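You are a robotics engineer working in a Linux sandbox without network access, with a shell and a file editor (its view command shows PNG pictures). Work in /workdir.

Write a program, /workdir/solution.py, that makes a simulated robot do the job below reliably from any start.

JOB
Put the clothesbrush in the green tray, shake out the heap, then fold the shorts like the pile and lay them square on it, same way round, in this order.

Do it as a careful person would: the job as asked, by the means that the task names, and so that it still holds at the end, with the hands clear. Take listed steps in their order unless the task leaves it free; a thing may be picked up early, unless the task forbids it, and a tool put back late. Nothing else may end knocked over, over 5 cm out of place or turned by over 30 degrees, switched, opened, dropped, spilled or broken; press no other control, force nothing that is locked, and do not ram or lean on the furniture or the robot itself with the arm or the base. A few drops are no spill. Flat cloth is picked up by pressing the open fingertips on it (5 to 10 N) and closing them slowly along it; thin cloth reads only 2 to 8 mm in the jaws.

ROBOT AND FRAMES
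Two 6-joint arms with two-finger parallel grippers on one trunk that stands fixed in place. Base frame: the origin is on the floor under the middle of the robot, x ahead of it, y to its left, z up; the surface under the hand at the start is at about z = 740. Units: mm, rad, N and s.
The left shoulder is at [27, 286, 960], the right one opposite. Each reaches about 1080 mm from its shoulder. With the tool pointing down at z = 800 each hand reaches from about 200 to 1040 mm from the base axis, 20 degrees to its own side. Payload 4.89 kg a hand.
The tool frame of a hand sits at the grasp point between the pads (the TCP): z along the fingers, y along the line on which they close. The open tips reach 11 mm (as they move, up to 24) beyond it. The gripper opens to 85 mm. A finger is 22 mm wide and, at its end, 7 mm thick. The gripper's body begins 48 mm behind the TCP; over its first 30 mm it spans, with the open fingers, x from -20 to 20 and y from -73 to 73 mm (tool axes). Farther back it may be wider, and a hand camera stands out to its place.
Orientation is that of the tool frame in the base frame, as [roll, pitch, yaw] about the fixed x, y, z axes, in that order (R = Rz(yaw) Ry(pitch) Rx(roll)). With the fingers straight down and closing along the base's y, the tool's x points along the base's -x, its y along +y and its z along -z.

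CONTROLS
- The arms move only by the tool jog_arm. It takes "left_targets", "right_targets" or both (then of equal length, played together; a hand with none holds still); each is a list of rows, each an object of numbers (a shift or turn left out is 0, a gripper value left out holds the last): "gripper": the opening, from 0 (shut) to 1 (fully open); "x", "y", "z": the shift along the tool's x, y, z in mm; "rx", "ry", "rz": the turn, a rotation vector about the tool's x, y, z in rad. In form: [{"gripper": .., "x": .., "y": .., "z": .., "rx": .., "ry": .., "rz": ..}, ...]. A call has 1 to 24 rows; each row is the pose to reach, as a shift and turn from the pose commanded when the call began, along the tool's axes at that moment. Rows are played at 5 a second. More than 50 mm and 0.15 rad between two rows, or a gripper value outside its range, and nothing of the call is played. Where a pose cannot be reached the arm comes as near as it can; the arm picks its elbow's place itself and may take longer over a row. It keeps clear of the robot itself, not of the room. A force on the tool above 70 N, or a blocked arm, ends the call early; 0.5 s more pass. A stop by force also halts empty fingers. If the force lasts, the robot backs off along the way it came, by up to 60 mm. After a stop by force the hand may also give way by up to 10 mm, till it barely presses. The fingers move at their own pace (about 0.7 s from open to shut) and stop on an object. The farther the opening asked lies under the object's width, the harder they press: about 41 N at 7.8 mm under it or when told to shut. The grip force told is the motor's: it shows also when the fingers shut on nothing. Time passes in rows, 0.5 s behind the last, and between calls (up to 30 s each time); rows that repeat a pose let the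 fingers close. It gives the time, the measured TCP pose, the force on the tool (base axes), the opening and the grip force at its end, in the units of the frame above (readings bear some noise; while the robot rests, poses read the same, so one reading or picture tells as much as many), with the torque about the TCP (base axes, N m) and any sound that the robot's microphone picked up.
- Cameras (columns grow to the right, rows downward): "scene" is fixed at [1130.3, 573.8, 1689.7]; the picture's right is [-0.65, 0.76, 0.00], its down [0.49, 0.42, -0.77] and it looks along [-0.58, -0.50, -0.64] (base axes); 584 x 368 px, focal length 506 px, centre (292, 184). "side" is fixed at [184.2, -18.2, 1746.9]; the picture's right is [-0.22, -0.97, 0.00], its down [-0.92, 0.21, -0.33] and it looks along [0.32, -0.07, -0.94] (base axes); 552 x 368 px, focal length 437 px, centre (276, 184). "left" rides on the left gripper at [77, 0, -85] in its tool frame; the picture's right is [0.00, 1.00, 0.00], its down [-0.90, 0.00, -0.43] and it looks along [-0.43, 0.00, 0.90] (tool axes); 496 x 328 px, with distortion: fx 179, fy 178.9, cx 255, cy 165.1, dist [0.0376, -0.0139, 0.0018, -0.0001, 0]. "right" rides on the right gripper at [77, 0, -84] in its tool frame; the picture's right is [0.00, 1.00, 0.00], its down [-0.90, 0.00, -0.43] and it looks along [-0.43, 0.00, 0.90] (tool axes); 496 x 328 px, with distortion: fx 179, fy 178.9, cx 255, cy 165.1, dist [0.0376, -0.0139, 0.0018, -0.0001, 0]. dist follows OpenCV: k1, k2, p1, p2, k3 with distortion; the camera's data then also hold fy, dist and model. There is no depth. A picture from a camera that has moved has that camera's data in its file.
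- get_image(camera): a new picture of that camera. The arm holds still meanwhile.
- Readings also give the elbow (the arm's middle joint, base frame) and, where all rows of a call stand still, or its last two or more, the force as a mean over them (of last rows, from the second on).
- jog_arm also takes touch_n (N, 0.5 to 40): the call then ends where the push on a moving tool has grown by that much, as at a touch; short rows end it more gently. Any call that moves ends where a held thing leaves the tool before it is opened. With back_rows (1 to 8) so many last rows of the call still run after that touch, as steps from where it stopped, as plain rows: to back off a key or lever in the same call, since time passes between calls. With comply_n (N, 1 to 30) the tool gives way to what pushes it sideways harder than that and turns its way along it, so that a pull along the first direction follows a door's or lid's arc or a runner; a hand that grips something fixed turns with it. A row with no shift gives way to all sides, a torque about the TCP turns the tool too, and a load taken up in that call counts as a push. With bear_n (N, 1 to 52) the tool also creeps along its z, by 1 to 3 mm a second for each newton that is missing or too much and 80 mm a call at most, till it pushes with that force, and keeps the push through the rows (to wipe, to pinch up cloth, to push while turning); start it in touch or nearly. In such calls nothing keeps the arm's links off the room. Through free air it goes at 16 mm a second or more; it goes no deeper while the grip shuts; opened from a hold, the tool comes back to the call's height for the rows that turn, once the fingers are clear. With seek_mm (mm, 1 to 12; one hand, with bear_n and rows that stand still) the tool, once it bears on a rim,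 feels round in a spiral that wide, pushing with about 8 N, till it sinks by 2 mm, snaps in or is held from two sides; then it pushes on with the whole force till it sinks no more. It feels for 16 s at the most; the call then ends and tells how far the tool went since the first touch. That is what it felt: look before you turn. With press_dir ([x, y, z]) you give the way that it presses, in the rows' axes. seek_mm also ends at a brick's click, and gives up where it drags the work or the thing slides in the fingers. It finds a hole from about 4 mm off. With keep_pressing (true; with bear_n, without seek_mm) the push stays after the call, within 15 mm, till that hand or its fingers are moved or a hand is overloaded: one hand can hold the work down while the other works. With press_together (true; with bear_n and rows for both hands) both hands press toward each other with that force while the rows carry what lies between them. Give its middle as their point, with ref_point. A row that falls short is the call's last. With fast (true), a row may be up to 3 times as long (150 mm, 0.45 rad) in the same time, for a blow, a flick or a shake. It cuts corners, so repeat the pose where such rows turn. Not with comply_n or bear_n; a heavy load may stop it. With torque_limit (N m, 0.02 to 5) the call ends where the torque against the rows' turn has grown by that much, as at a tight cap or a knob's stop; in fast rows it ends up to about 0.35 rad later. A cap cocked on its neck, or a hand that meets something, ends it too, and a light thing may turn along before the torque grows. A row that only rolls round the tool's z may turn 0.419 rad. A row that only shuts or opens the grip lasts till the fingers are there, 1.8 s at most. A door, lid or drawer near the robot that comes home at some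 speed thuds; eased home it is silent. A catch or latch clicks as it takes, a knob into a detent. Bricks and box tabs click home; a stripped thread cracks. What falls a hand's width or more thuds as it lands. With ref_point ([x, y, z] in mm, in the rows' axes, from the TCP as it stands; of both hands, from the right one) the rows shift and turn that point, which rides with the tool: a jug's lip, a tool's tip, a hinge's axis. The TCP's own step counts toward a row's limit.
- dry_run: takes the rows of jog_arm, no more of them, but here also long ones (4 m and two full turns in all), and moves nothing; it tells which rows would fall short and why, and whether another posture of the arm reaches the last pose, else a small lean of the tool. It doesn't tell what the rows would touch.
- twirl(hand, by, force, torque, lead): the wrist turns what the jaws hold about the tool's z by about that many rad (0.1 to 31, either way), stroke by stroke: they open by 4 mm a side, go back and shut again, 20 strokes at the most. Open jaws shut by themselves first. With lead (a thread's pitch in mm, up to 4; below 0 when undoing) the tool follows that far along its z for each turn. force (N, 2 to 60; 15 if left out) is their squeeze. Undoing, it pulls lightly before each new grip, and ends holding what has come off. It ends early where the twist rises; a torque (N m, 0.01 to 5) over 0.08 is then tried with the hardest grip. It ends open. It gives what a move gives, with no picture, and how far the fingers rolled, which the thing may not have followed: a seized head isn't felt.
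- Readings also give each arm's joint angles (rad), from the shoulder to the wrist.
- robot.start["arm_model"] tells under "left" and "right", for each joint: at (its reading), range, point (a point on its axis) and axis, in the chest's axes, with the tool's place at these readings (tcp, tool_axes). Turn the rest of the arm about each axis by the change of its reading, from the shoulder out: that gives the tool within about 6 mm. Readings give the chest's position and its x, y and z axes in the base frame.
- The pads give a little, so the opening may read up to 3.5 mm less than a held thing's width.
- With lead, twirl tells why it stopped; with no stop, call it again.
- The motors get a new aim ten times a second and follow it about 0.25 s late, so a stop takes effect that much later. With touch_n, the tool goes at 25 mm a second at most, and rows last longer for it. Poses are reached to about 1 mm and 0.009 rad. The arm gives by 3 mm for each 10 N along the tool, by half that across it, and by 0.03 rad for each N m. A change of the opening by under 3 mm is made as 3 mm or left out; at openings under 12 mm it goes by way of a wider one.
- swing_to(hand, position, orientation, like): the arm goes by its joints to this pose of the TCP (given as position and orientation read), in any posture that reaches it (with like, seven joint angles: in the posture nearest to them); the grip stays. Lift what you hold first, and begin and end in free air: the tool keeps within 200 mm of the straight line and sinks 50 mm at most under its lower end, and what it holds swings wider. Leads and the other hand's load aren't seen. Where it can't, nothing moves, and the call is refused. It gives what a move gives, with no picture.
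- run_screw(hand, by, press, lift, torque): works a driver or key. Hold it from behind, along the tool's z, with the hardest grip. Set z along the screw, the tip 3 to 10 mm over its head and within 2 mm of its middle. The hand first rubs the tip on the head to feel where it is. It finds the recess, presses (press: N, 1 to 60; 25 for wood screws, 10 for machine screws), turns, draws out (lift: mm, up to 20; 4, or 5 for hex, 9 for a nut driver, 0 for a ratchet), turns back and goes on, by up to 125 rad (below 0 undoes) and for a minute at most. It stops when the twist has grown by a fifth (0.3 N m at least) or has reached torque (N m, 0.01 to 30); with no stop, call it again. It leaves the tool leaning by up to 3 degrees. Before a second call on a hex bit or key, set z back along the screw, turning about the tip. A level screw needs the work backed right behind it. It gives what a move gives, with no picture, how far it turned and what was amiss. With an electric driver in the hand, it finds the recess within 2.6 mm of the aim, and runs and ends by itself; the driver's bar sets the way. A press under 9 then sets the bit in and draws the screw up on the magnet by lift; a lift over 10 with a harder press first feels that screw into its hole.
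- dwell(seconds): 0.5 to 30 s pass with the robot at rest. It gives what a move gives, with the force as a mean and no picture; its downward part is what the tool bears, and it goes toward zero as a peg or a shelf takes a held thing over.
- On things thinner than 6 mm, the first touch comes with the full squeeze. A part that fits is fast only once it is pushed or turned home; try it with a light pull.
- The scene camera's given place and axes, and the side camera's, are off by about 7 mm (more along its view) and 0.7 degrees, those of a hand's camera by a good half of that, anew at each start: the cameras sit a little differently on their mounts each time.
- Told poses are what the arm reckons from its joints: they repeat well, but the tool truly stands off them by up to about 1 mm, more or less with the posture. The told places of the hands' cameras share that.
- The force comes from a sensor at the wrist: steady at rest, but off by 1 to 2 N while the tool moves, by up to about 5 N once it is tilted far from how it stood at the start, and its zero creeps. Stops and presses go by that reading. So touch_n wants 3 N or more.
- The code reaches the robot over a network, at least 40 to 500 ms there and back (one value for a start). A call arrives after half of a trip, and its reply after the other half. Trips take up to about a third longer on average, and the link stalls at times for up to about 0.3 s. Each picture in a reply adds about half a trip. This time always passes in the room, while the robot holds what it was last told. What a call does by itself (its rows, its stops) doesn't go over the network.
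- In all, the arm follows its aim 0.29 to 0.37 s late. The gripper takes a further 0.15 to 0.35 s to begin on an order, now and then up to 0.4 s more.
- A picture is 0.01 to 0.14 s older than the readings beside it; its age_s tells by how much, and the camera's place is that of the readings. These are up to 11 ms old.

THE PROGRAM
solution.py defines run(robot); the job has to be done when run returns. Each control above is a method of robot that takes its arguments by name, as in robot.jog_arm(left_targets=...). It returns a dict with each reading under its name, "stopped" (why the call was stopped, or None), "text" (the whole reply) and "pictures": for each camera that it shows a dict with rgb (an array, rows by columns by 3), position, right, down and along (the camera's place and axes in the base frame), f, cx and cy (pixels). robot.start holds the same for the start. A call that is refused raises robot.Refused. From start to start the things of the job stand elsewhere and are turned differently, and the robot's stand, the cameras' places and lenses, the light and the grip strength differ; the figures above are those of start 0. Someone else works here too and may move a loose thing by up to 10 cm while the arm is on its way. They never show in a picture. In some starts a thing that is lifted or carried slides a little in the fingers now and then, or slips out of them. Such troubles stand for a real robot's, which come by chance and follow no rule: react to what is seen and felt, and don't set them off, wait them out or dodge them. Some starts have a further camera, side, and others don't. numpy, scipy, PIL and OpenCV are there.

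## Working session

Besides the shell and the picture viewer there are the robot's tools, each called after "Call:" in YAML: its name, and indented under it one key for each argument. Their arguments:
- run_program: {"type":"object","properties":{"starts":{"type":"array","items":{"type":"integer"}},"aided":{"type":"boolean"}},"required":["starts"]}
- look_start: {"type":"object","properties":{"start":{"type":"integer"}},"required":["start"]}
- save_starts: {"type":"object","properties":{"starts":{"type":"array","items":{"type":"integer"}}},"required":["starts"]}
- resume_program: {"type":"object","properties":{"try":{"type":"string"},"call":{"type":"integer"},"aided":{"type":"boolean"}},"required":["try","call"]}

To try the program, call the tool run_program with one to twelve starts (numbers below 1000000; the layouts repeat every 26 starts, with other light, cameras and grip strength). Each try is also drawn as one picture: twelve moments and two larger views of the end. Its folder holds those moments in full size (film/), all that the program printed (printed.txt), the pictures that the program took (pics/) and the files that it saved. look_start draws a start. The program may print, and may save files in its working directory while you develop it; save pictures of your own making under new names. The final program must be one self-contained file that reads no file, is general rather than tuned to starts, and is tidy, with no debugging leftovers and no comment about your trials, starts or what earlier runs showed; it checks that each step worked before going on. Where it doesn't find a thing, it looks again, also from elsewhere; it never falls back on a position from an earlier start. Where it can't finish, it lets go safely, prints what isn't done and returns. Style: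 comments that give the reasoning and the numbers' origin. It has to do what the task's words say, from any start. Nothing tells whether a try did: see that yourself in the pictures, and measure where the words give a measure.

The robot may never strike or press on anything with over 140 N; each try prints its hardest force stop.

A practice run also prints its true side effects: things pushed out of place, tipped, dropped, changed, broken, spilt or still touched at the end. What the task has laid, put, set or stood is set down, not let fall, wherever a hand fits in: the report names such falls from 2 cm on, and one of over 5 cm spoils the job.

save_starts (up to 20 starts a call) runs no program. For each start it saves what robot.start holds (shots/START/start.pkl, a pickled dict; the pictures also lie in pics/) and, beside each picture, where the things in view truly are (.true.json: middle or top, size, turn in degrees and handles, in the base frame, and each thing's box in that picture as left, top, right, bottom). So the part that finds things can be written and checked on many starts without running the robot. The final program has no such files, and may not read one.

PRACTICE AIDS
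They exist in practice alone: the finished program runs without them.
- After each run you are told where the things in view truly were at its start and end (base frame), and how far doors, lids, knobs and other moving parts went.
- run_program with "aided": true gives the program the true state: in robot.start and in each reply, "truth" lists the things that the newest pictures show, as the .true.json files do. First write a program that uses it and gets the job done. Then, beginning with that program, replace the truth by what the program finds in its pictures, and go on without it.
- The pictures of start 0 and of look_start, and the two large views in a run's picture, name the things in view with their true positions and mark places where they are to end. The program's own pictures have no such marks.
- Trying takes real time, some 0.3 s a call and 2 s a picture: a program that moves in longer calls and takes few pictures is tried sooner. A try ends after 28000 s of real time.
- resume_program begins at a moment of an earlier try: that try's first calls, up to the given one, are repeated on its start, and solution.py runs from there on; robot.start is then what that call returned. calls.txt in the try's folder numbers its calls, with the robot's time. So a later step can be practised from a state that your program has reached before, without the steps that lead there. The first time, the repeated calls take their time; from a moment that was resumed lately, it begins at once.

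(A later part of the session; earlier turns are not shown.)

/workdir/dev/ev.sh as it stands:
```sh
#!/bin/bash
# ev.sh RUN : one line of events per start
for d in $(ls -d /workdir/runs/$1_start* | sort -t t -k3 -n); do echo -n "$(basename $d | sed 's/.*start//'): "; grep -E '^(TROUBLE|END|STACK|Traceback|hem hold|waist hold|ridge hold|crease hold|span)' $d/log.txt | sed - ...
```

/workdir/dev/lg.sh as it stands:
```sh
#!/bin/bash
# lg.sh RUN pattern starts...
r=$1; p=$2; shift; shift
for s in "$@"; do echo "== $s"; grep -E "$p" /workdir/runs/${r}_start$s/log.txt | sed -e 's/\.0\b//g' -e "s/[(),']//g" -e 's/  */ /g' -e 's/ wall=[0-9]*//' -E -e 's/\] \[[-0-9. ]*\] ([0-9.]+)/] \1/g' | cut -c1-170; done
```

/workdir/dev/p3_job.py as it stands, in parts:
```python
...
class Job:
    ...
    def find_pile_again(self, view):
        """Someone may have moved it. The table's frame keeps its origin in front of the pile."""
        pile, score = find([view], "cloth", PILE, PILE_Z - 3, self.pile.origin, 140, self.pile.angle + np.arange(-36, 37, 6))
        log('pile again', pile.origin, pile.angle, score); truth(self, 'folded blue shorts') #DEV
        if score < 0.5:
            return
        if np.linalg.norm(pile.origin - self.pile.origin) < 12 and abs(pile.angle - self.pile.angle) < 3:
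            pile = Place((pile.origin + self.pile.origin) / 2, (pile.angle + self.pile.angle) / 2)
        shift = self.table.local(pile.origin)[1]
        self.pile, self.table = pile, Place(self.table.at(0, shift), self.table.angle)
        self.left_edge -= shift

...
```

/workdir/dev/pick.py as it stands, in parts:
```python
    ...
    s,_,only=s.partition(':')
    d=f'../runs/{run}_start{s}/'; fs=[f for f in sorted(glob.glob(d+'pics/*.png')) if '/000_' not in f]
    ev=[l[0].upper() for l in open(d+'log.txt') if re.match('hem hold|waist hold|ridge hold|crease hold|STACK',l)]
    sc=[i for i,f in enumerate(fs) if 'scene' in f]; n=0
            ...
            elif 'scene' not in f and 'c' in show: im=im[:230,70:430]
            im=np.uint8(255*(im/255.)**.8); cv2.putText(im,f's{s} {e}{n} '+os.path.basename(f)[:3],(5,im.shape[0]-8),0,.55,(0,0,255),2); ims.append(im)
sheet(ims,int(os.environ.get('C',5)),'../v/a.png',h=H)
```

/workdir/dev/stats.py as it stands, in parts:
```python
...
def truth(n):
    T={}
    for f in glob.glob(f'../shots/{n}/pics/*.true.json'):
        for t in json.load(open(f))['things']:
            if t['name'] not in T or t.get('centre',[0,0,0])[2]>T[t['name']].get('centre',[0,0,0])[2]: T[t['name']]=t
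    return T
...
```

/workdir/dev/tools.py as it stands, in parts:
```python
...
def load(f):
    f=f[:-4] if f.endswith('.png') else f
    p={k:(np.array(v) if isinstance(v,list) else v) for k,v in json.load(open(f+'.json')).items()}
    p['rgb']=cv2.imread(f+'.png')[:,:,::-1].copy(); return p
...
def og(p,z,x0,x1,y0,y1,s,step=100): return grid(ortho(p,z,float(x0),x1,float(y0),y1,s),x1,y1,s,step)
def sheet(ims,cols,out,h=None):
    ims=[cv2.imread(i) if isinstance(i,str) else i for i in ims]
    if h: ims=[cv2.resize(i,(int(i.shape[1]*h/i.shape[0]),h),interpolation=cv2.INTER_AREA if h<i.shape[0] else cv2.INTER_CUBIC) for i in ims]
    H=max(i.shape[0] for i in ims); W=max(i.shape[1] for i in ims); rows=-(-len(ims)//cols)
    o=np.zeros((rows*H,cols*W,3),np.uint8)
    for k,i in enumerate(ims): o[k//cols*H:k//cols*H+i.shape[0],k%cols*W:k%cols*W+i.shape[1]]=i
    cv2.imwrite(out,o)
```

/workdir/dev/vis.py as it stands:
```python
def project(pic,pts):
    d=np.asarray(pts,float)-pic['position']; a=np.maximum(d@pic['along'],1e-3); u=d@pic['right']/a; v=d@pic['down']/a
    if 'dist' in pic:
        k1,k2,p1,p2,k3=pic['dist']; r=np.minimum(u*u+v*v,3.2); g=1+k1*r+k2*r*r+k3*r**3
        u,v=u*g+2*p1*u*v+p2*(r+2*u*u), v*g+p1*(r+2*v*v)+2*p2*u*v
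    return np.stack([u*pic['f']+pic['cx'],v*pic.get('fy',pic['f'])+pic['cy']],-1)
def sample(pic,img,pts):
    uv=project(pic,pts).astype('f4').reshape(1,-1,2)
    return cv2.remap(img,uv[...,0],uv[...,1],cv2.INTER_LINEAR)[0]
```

View /workdir/v/a.png

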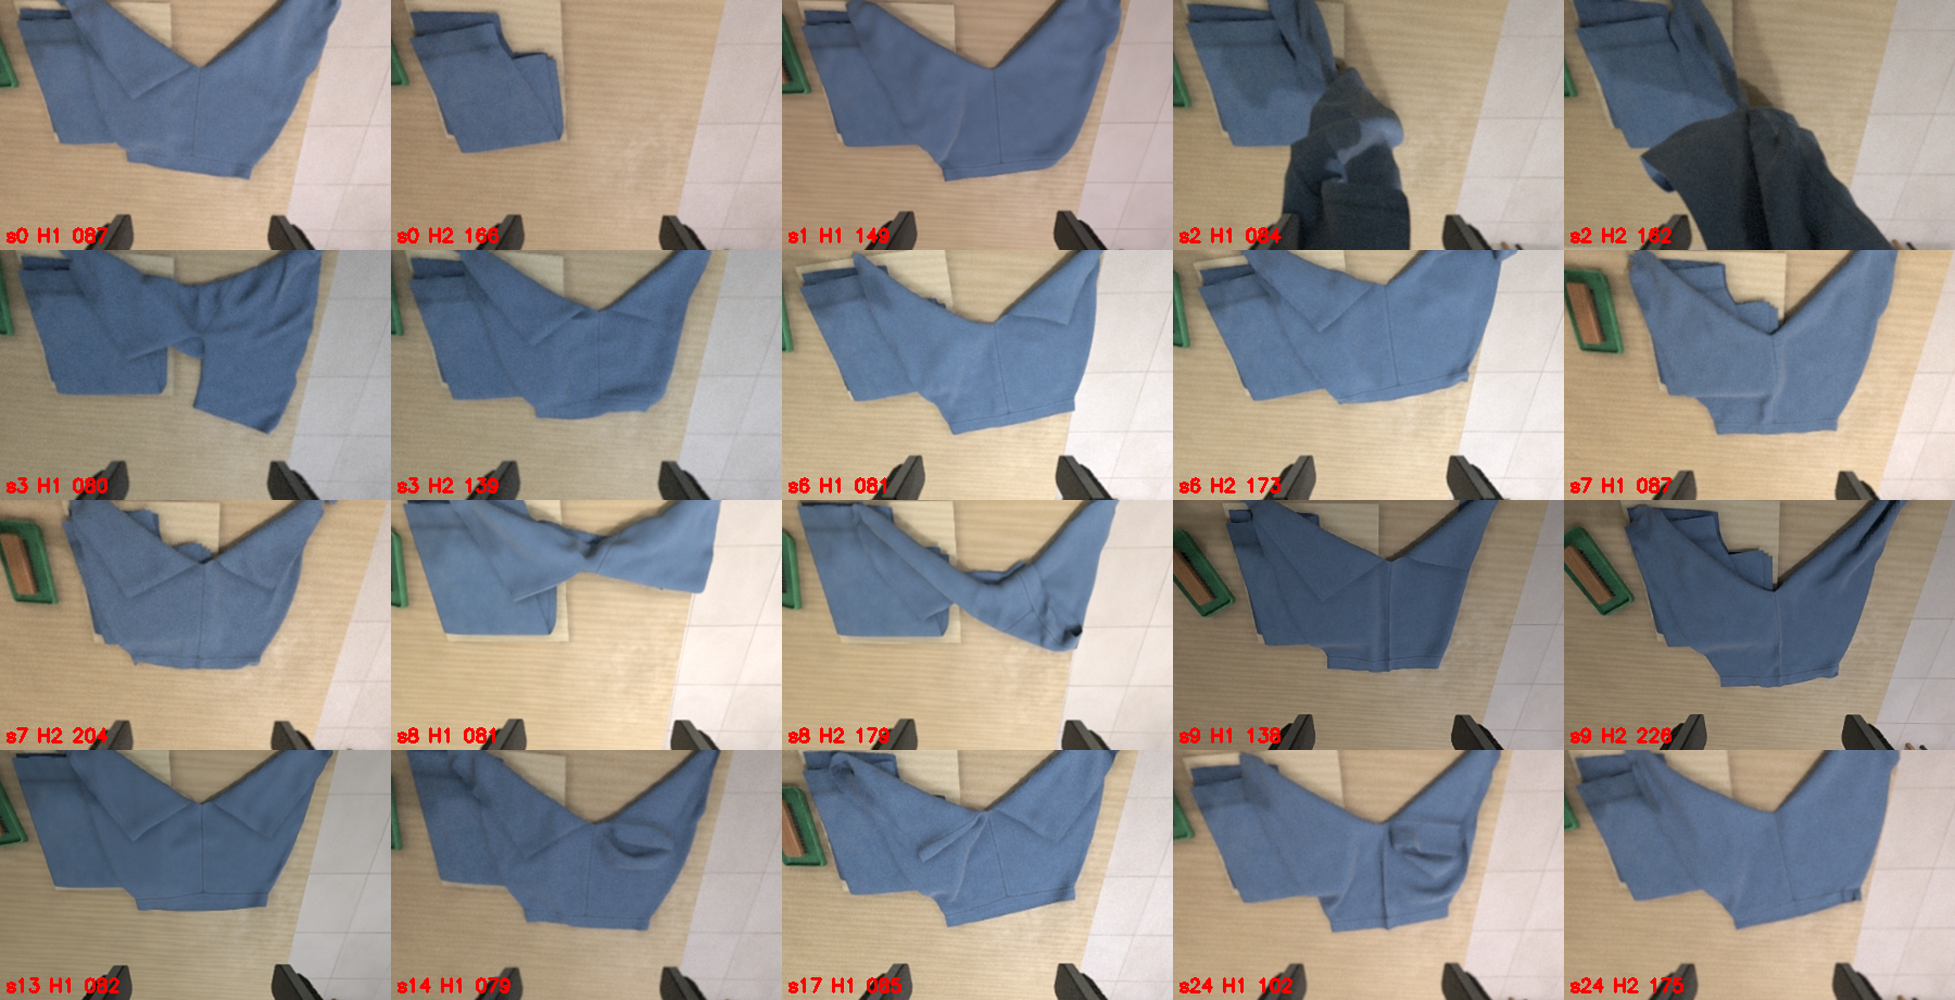

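```bash
cd /workdir/dev; S=nc C=5 H=250 python3 pick.py 026 0,1,6,7,8,9,13,14,17,24 W;  ./lg.sh 026 '^waist [[]|TRUE \[|^stretched|off board|^hands mid' 0 1 6 7| cut -c1-150 | head -70
```

```text
== 0
 TRUE [[514 176 742] [627 167 741] [616 162 769] [571 134 742] [655 209 788]] open 0.21 top 849
 TRUE [[623 522 1219] [611 -57 1207] [564 19 830] [553 393 794] [558 212 806]] open 0.14 top 1258
waist [445 381] [390 22] width 363.12 edge [4 9 8 8 7]
 TRUE [[10 521 769] [28 -79 759] [394 12 747] [445 383 761] [432 200 742]] open 0.74 top 800
off board 32.41
stretched 153 t=163 l [502 206 1326] 4.8 r [498 -115 1326] 3.2
 TRUE [[208 310 880] [4 -36 893] [218 12 1294] [198 314 1316] [222 209 1300]] open 0.21 top 1335
hands mid [456 239] slant -0
waist [479 404] [466 90] width 315.05 edge [3 3 -3 -4 6]
 TRUE [[35 377 754] [15 9 756] [476 82 745] [476 373 756] [475 274 741]] open 0.7 top 790
waist [480 404] [467 91] width 313.48 edge [4 2 -4 -4 5]
 TRUE [[35 377 754] [15 9 756] [476 82 745] [476 373 756] [475 274 741]] open 0.7 top 790
 TRUE [[335 245 754] [311 -123 756] [773 -54 745] [776 237 756] [774 138 741]] open 0.7 top 790
 TRUE [[597 507 1196] [602 -72 1218] [442 76 944] [516 385 1064] [490 261 964]] open 0.25 top 1291
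== 1
 TRUE [[622 344 742] [509 352 741] [520 358 769] [566 385 742] [481 311 788]] open 0.21 top 849
 TRUE [[818 -418 742] [750 32 764] [916 -322 744] [742 -472 742] [845 -408 755]] open 0.35 top 830
 TRUE [[609 -63 1221] [612 526 1201] [624 466 803] [648 95 796] [653 272 795]] open 0.19 top 1259
waist [405 454] [465 116] width 343.46 edge [5 11 13 14 17]
 TRUE [[49 -58 763] [14 529 751] [383 435 741] [463 113 760] [451 292 742]] open 0.74 top 804
off board 89.52
stretched 166 t=220 l [501 293 1328] 6.5 r [502 -54 1328] 9.1
 TRUE [[-108 -25 985] [-32 393 1006] [199 332 1304] [222 5 1295] [233 182 1299]] open 0.44 top 1327
hands mid [454 240] slant 0
waist [462 432] [463 75] width 357.75 edge [21 31 34 34 26]
 TRUE [[16 0 755] [94 520 764] [450 390 743] [459 81 741] [501 242 742]] open 0.85 top 792
between [66 277] 54 off board 102.33 A [466 253]
waist [461 415] [458 94] width 321 edge [16 34 55 36 30]
 TRUE [[3 35 754] [85 501 765] [457 373 741] [464 88 749] [505 247 767]] open 0.82 top 790
== 6
 TRUE [[686 361 741] [570 356 741] [555 248 743] [704 221 743] [599 292 741]] open 0.18 top 863
 TRUE [[594 -33 1205] [595 538 1236] [528 457 821] [553 90 780] [526 266 788]] open 0.2 top 1257
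waist [401 502] [476 143] width 366.62 edge [3 5 8 8 4]
 TRUE [[89 -33 786] [-45 495 757] [408 501 751] [483 130 756] [458 313 743]] open 0.68 top 805
off board 118.24
stretched 157 t=130 l [596 356 1328] 4.5 r [598 26 1326] 4.8
 TRUE [[145 -3 866] [71 379 891] [194 331 1307] [222 31 1297] [200 204 1333]] open 0.22 top 1333
hands mid [456 135] slant -14.35
waist [516 276] [430 -25] width 313.92 edge [2 6 4 1 5]
 TRUE [[-5 -46 752] [91 390 751] [502 256 757] [447 -35 748] [494 138 741]] open 0.74 top 793
waist [516 276] [430 -25] width 313.92 edge [2 7 4 2 5]
 TRUE [[-5 -46 752] [91 390 751] [502 256 757] [447 -35 748] [494 138 741]] open 0.74 top 793
 TRUE [[390 -50 752] [486 386 751] [897 253 757] [842 -38 748] [889 135 741]] open 0.74 top 793
 TRUE [[613 -67 1217] [631 527 1203] [605 458 907] [610 96 841] [626 279 857]] open 0.19 top 1254
waist [317 475] [381 117] width 363.52 edge [13 18 19 18 13]
 TRUE [[29 -92 765] [49 525 731] [326 476 746] [391 106 750] [377 290 743]] open 0.64 top 800
off board 19.9
waist [317 464] [366 104] width 362.98 edge [14 19 23 22 15]
 TRUE [[-6 -90 771] [65 527 730] [326 469 744] [377 95 752] [373 280 742]] open 0.65 top 800
off board 3.52
stretched 155 t=315 l [599 355 1326] 5.6 r [598 28 1324] 4
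 TRUE [[87 49 875] [173 324 878] [196 324 1306] [226 33 1283] [223 213 1323]] open 0.24 top 1328
hands mid [455 134] slant -14.35
waist [502 297] [418 -20] width 327.95 edge [11 19 21 14 16]
 TRUE [[-5 -15 757] [71 332 743] [498 255 747] [405 -6 741] [495 152 741]] open 0.69 top 805
between [87 253] 64 off board 95.31 A [451 141]
 TRUE [[144 446 857] [172 471 878] [155 19 954] [153 15 981] [170 -7 1102]] open 0.13 top 1147
 TRUE [[174 288 753] [204 263 754] [-246 200 805] [-261 169 789] [-273 31 784]] open 0.48 top 816
 TRUE [[1 94 949] [-29 92 899] [-93 39 851] [-87 14 839] [-88 -129 827]] open 0.09 top 1124
 TRUE [[-31 126 783] [-82 110 782] [-143 49 806] [-152 14 797] [-160 -133 761]] open 0.3 top 815
== 7
 TRUE [[700 308 741] [817 313 741] [831 422 743] [682 449 743] [787 377 741]] open 0.18 top 863
 TRUE [[595 -146 1223] [555 437 1226] [618 348 802] [591 -21 777] [610 163 789]] open 0.17 top 1254
waist [470 351] [482 -15] width 366.23 edge [4 8 9 5 4]
 TRUE [[61 -156 773] [-9 409 754] [469 354 749] [480 -18 756] [486 165 744]] open 0.75 top 807
off board 108.12
stretched 153 t=155 l [658 367 1327] 4.5 r [656 44 1326] 4.8
 TRUE [[65 30 879] [161 342 879] [206 338 1313] [224 36 1297] [219 218 1311]] open 0.18 top 1325
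hands mid [457 47] slant -24.94
```

View /workdir/v/a.png

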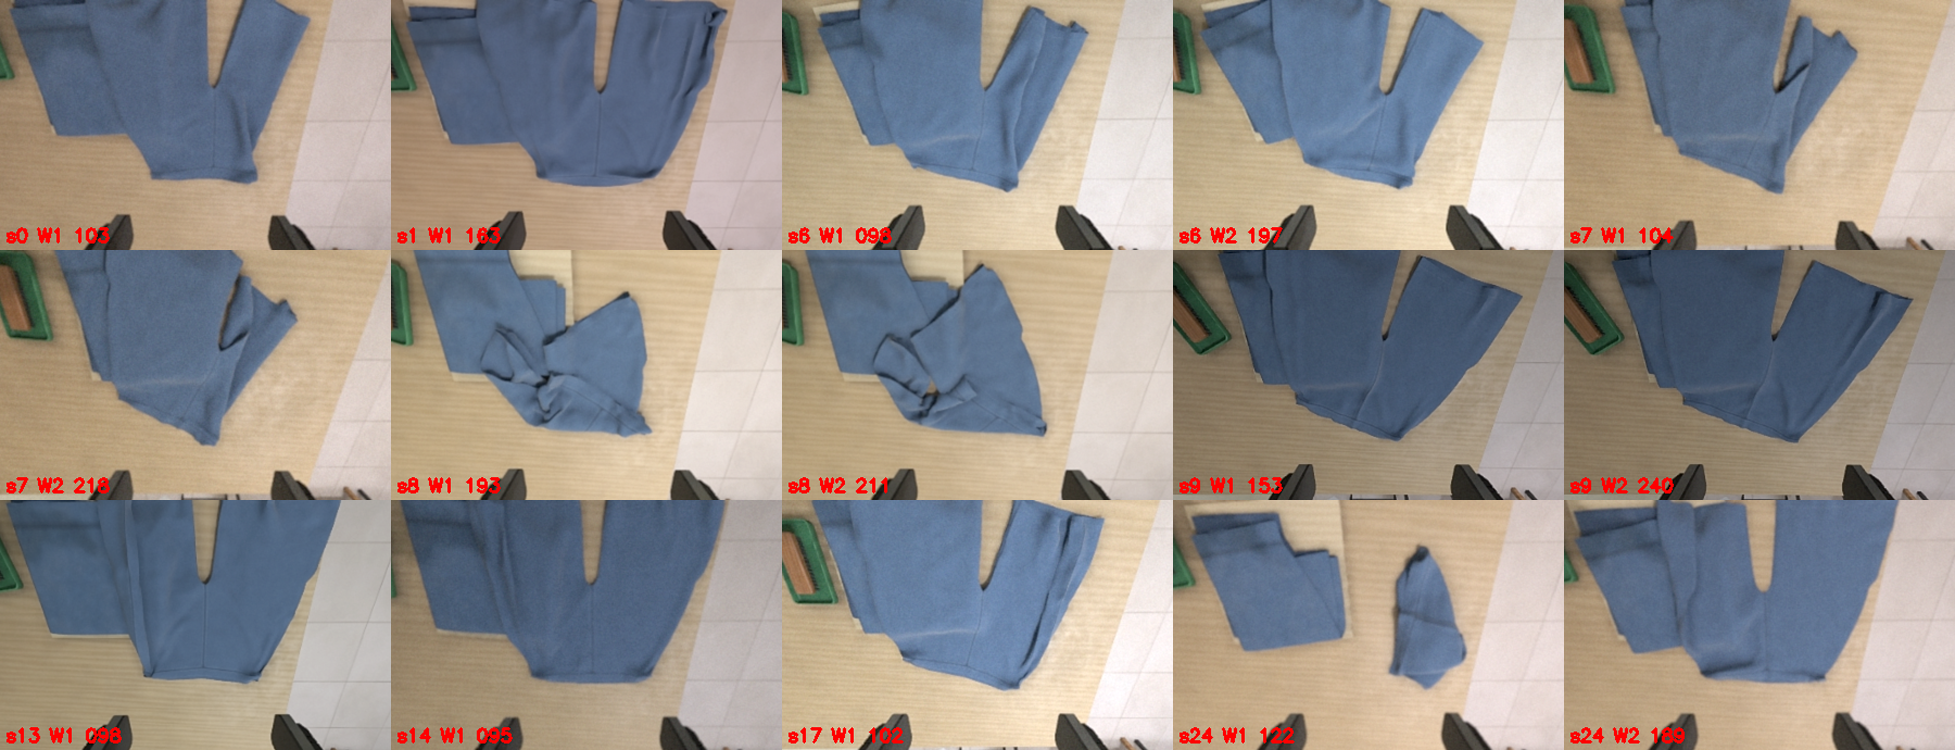

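```bash
cd /workdir/dev; ls ../runs/026_start2/film; ./lg.sh 026 '^took|^span|  tip|hem hold' 2 0; ls ../runs/026_start2/pics/*.png | grep -v /000 | xargs -n1 basename | tr '\n' ' ' | sed 's/.png//g'; python3 - <<'EOF'
from tools import *
import glob
fs=[f for s in (2,0) for f in sorted(glob.glob(f'../runs/026_start{s}/pics/*scene.png')) if '/000' not in f]
fs=[fs[0],fs[1],fs[-1]]+[sorted(glob.glob(f'../runs/026_start{s}/film/*'))[-1] for s in (2,0)]+sorted(glob.glob('../runs/026_start2/pics/*left.png'))[-1:]
sheet(fs,3,'../v/a.png',h=420)
EOF
```

```text
00_0s.png
01_23s.png
02_44s.png
03_64s.png
04_81s.png
05_98s.png
06_111s.png
07_135s.png
08_166s.png
09_199s.png
10_237s.png
11_260s.png
== 2
 tip 64 [793 7 1111] true 1 [804 4 1104]
took right t=70 l [719 0 1661] 5.1 r [797 8 1127] 2.4
span 539.67
 tip 88.1 [815 28 982] true 0 [804 41 971]
took left t=95 l [818 28 997] 27.3 r [720 1 1660] 2.4
span 670.45
hem hold 585 475 t=111 l [1028 340 1238] 2.4 r [1031 -229 1239] 2.4
 tip 171 [766 -70 1108] true 1 [779 -75 1102]
took right t=176 l [720 0 1660] 2.4 r [769 -68 1123] 2.4
span 543.49
 tip 192.3 [712 -7 1027] true 3 [735 -34 1020]
took left t=199 l [714 -8 1042] 1.6 r [721 0 1660] 2.4
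span 618.27
 tip 220.8 [701 -83 1015] true 1 [700 -84 1008]
took right t=229 l [718 -1 1661] 1.6 r [704 -82 1029] 2.7
span 636.7
hem hold 586 496 t=244 l [1029 347 1239] 1.6 r [1030 -222 1237] 2.7
== 0
 tip 69.5 [739 22 1123] true 1 [748 32 1119]
took right t=79 l [721 0 1660] 4 r [742 22 1138] 2.9
span 522.79
 tip 98.5 [799 46 994] true 0 [811 74 984]
took left t=104 l [802 45 1009] 2.4 r [721 0 1660] 2.9
span 658.31
hem hold 591 461 t=120 l [892 385 1240] 2.4 r [888 -187 1240] 2.9
 tip 226.2 [744 86 1150] true 1 [738 85 1142]
took right t=232 l [720 0 1660] 4 r [747 88 1165] 6.7
span 503.71
 tip 252 [640 -29 982] true 0 [622 -27 973]
took left t=259 l [643 -30 997] 1.6 r [722 -1 1660] 5.6
span 668.56
hem hold 597 467 t=274 l [898 384 1238] 1.6 r [893 -186 1239] 6.4
002_left 003_right 006_right 008_right 015_right 016_right 022_right 025_left 033_right 037_right 039_right 040_right 042_right 045_right 054_left 057_left 058_left 059_left 060_left 063_left 065_left 078_scene 084_left 089_left 093_left 102_right 105_right 107_right 109_right 110_right 112_right 114_right 123_left 125_left 127_left 129_left 139_right 141_right 142_right 144_right 146_right 157_scene 162_left 
```

View /workdir/v/a.png

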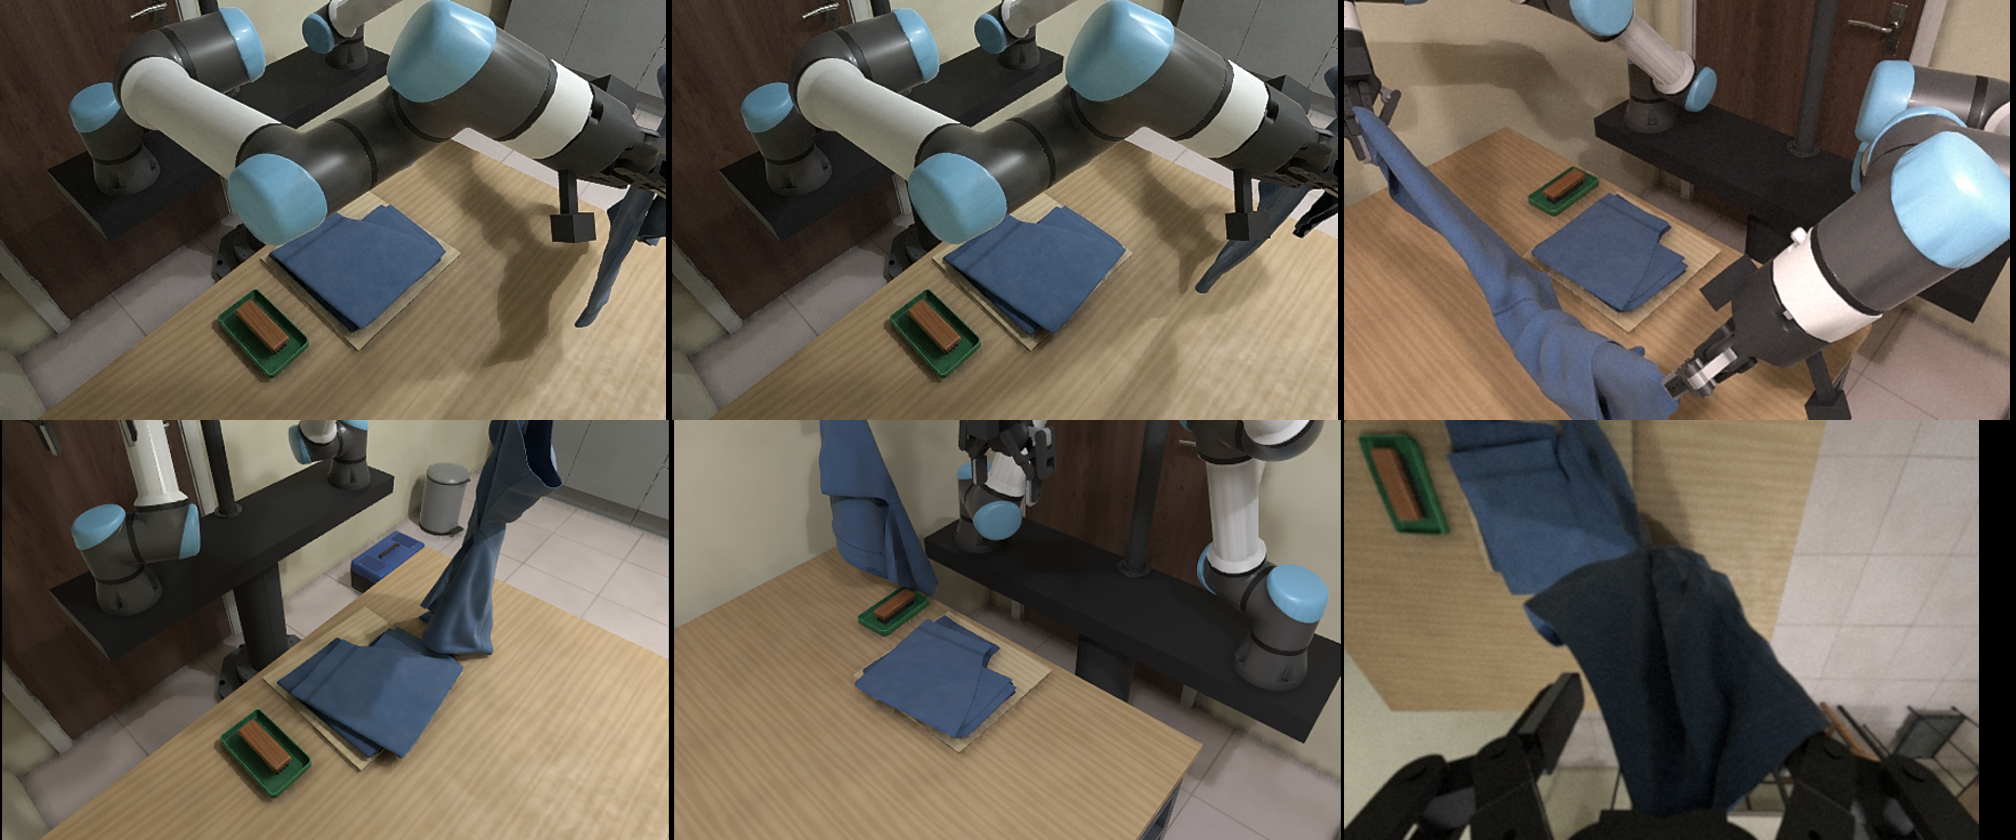

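```bash
cd /workdir/dev; cat > pm.py <<'EOF'
import sys,re,glob,os
from tools import *
from stats import truth
run=sys.argv[1]; rows=[]
for s in sys.argv[2:]:
    d=f'../runs/{run}_start{s}/'; fs=sorted(glob.glob(d+'pics/*scene.png'))
    ev=['0']+[l[0].upper() for l in open(d+'log.txt') if re.match('hem hold|waist hold|ridge hold|crease hold|STACK',l)]
    c=truth(int(s)%26)['folded blue shorts']['centre']; ims=[]
    for e,f in list(zip(ev,fs))[:9]:
        im=og(load(f),781,c[0]-220,c[0]+220,c[1]-220,c[1]+220,2,1000); im=np.uint8(255*(im/255.)**.7)
        cv2.rectangle(im,(30,41),(190,179),(0,255,255),1); cv2.putText(im,f's{s} {e}',(5,212),0,.55,(0,0,255),2); ims.append(im)
    rows+=ims+[0*ims[0]]*(9-len(ims))
sheet(rows,9,'../v/a.png')
EOF
python3 pm.py 026 6 9 17 24 7
```

```text
(no output)
```

View /workdir/v/a.png

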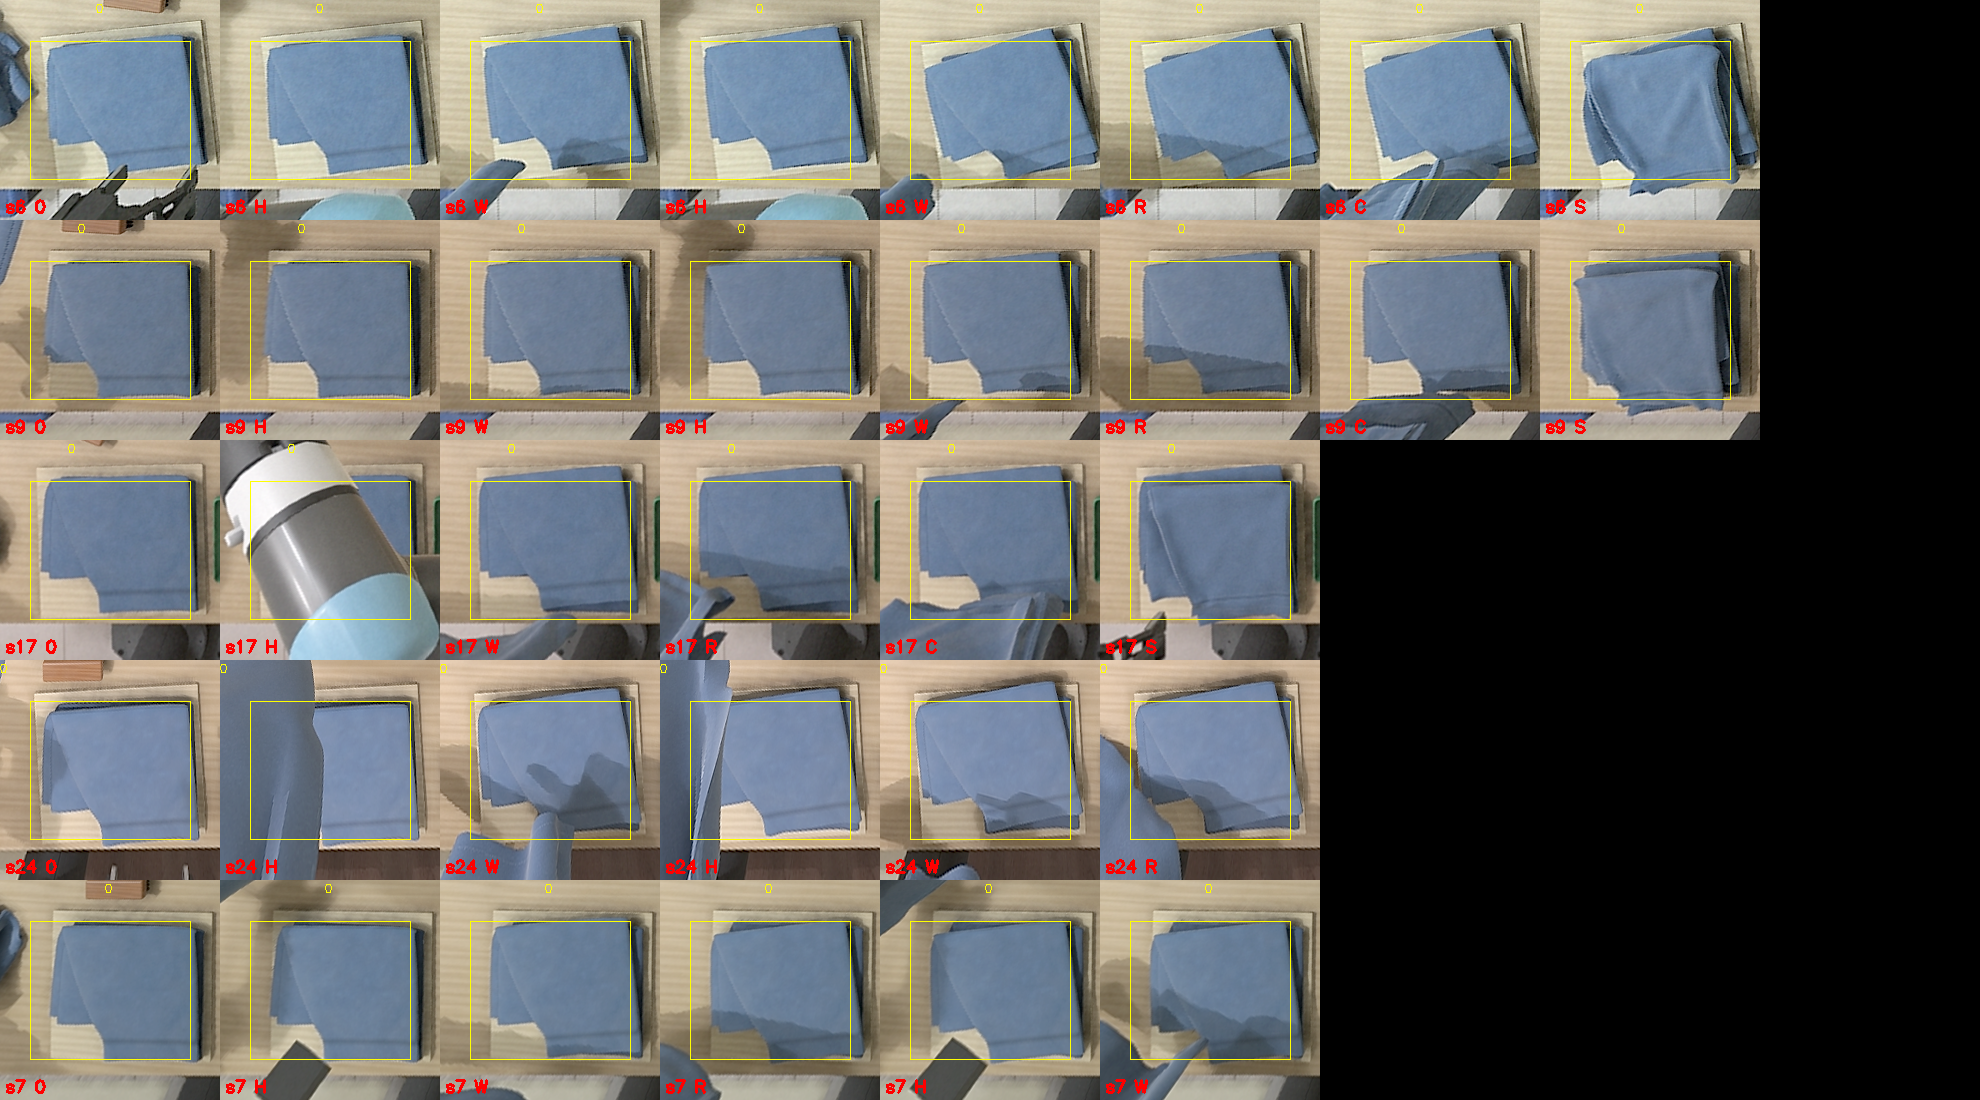

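```bash
cd /workdir/dev
S=o R=300 Z=748 C=4 H=420 python3 pick.py 026 6,7,9,13,14,17,24 R; cp ../v/a.png ../v/b.png; S=o R=220 Z=792 C=5 H=400 python3 pick.py 026 6,9,13,14,17 S;  ./lg.sh 026 '^half|^between|^waist [[]|^pinched|^tight|STACK|TRUE \[' 13 14 17| grep -A9 -E '^between|^half|==' | cut -c1-170 | grep -vE '^--' | tail -75
```

```text
== 13
 TRUE [[614 176 742] [727 167 741] [716 162 769] [671 134 742] [755 209 788]] open 0.21 top 849
pinched left t=38 l [556 110 774] 6.8 r [379 -470 1179] 85.3
 TRUE [[612 531 1211] [625 -59 1213] [600 35 835] [589 409 835] [580 229 822]] open 0.14 top 1260
waist [386 421] [398 48] width 372.94 edge [5 7 10 10 6]
 TRUE [[18 548 740] [32 -74 758] [401 46 747] [390 424 759] [409 241 742]] open 0.66 top 801
pinched left t=117 l [752 264 767] 10.1 r [764 -78 774] 50
pinched right t=128 l [752 264 767] 10.1 r [764 -78 769] 6.1
 TRUE [[-23 442 929] [-108 22 966] [209 3 1294] [224 363 1297] [243 184 1239]] open 0.45 top 1325
waist [472 415] [459 67] width 348.72 edge [10 9 1 8 13]
between [66 250] 62 off board 83.69 A [436 242]
pinched left t=155 l [462 106 766] 21.2 r [380 -471 1179] 85.3
pinched left t=169 l [461 105 766] 4.3 r [380 -471 1179] 85.3
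pinched right t=182 l [461 105 766] 4.3 r [831 103 768] 8.6
tight 2 t=185 l [453 105 774] 4 r [837 102 774] 8.3
 TRUE [[193 446 863] [150 451 872] [159 -4 963] [201 -5 959] [172 2 1130]] open 0.13 top 1148
half [165 168 168 172 172 172 172 175 176 176 179 182] crease -27.85 sides [[-3 267] [11 284] [11 290] [10 295]]
 TRUE [[179 291 742] [186 270 759] [-268 182 804] [-270 194 785] [-261 13 784]] open 0.48 top 810
pinched right t=214 l [474 94 775] 60.1 r [709 99 768] 6.8
pinched left t=218 l [476 93 770] 7.2 r [709 99 768] 6.5
tight 2 t=221 l [468 94 777] 6.1 r [714 98 775] 4
 TRUE [[-39 138 903] [-27 115 907] [-103 46 874] [-76 53 851] [-84 -122 860]] open 0.08 top 1124
STACK over [-3 -5 -6 -12] rough 9.25
 TRUE [[-86 140 788] [-83 120 783] [-120 45 806] [-141 54 783] [-134 -126 786]] open 0.3 top 811
== 14
 TRUE [[586 211 741] [469 206 741] [455 98 743] [604 71 743] [499 143 741]] open 0.18 top 863
pinched left t=39 l [512 90 772] 4.4 r [380 -470 1180] 85.2
 TRUE [[629 -36 1205] [603 505 1213] [573 402 768] [555 37 804] [579 212 774]] open 0.19 top 1241
waist [463 397] [436 34] width 363.49 edge [-1 4 7 6 5]
 TRUE [[80 -52 796] [34 501 767] [468 403 756] [436 32 755] [464 211 743]] open 0.69 top 812
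pinched left t=112 l [731 191 766] 9.6 r [709 -144 773] 50.4
pinched right t=116 l [731 191 766] 9.6 r [710 -143 769] 8.1
 TRUE [[-41 28 934] [-21 392 918] [215 367 1294] [211 1 1291] [230 177 1320]] open 0.37 top 1334
waist [468 408] [460 56] width 351.73 edge [16 18 20 20 16]
between [64 242] 56 off board 60.54 A [454 232]
pinched left t=142 l [363 42 766] 28.3 r [379 -469 1179] 85.2
pinched left t=155 l [363 42 768] 4.4 r [379 -469 1179] 85.2
pinched right t=169 l [363 42 768] 4.4 r [751 40 768] 7.5
tight 3 t=172 l [353 43 776] 4 r [759 40 774] 7.2
 TRUE [[161 468 879] [204 469 867] [180 7 952] [154 5 963] [168 -22 1136]] open 0.11 top 1148
half [186 186 186 187 190 190 190 193 194 194 200 200] crease -9.87 sides [[-3 267] [11 284] [7 287] [7 286]]
 TRUE [[201 252 765] [203 282 751] [-259 197 787] [-256 185 802] [-285 8 784]] open 0.49 top 813
pinched right t=197 l [378 59 777] 60.5 r [614 61 769] 7.5
pinched left t=200 l [379 57 768] 8.5 r [614 61 769] 7.5
tight 0 t=202 l [376 58 777] 6 r [615 60 777] 4.8
 TRUE [[-36 103 913] [-64 123 889] [-75 49 847] [-86 42 864] [-114 -132 840]] open 0.09 top 1122
STACK over [5 -1 -8 -12] rough 10.95
 TRUE [[-74 118 782] [-99 128 790] [-147 47 789] [-125 42 800] [-157 -141 794]] open 0.31 top 814
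== 17
 TRUE [[664 276 742] [777 267 741] [766 262 769] [721 234 742] [805 309 788]] open 0.21 top 849
pinched left t=47 l [608 213 774] 7.8 r [380 -469 1180] 85.1
 TRUE [[587 508 1194] [565 -71 1220] [558 77 803] [554 452 851] [542 271 822]] open 0.16 top 1256
waist [352 481] [440 116] width 375.89 edge [4 4 2 2 -0]
 TRUE [[23 522 749] [84 -82 803] [444 112 748] [352 483 757] [402 304 742]] open 0.67 top 812
pinched left t=138 l [776 396 768] 4.4 r [853 58 769] 50
pinched right t=143 l [776 396 768] 4.4 r [854 59 768] 8.9
 TRUE [[62 400 893] [93 -74 892] [210 12 1289] [213 376 1298] [235 202 1285]] open 0.27 top 1337
waist [523 293] [422 -55] width 362.59 edge [14 12 9 14 20]
between [91 205] 66 off board 36.45 A [453 124]
pinched left t=177 l [540 138 766] 19.6 r [381 -471 1179] 85.1
pinched left t=192 l [539 139 767] 5.9 r [381 -471 1179] 85.1
pinched right t=201 l [538 138 767] 3 r [899 61 770] 6.3
tight 3 t=206 l [529 141 775] 3 r [907 59 775] 5.5
 TRUE [[201 449 871] [156 448 869] [131 6 963] [191 -4 968] [170 -12 1128]] open 0.12 top 1148
half [169 169 172 172 172 175 175 178 178 178 181 184] crease -24.98 sides [[-1 266] [11 281] [11 287] [14 290]]
 TRUE [[180 287 744] [181 273 761] [-262 184 803] [-268 178 790] [-269 4 785]] open 0.46 top 818
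pinched right t=237 l [529 175 776] 59.9 r [760 174 769] 7
pinched left t=243 l [530 175 770] 10 r [760 174 769] 7
tight 0 t=245 l [527 176 778] 4.8 r [761 174 774] 6.7
 TRUE [[-51 119 887] [-21 120 921] [-89 37 869] [-70 23 852] [-64 -143 852]] open 0.08 top 1125
STACK over [1 1 14 -4] rough 8.51
 TRUE [[-94 125 784] [-63 134 784] [-120 43 802] [-139 28 791] [-140 -142 785]] open 0.3 top 818
```

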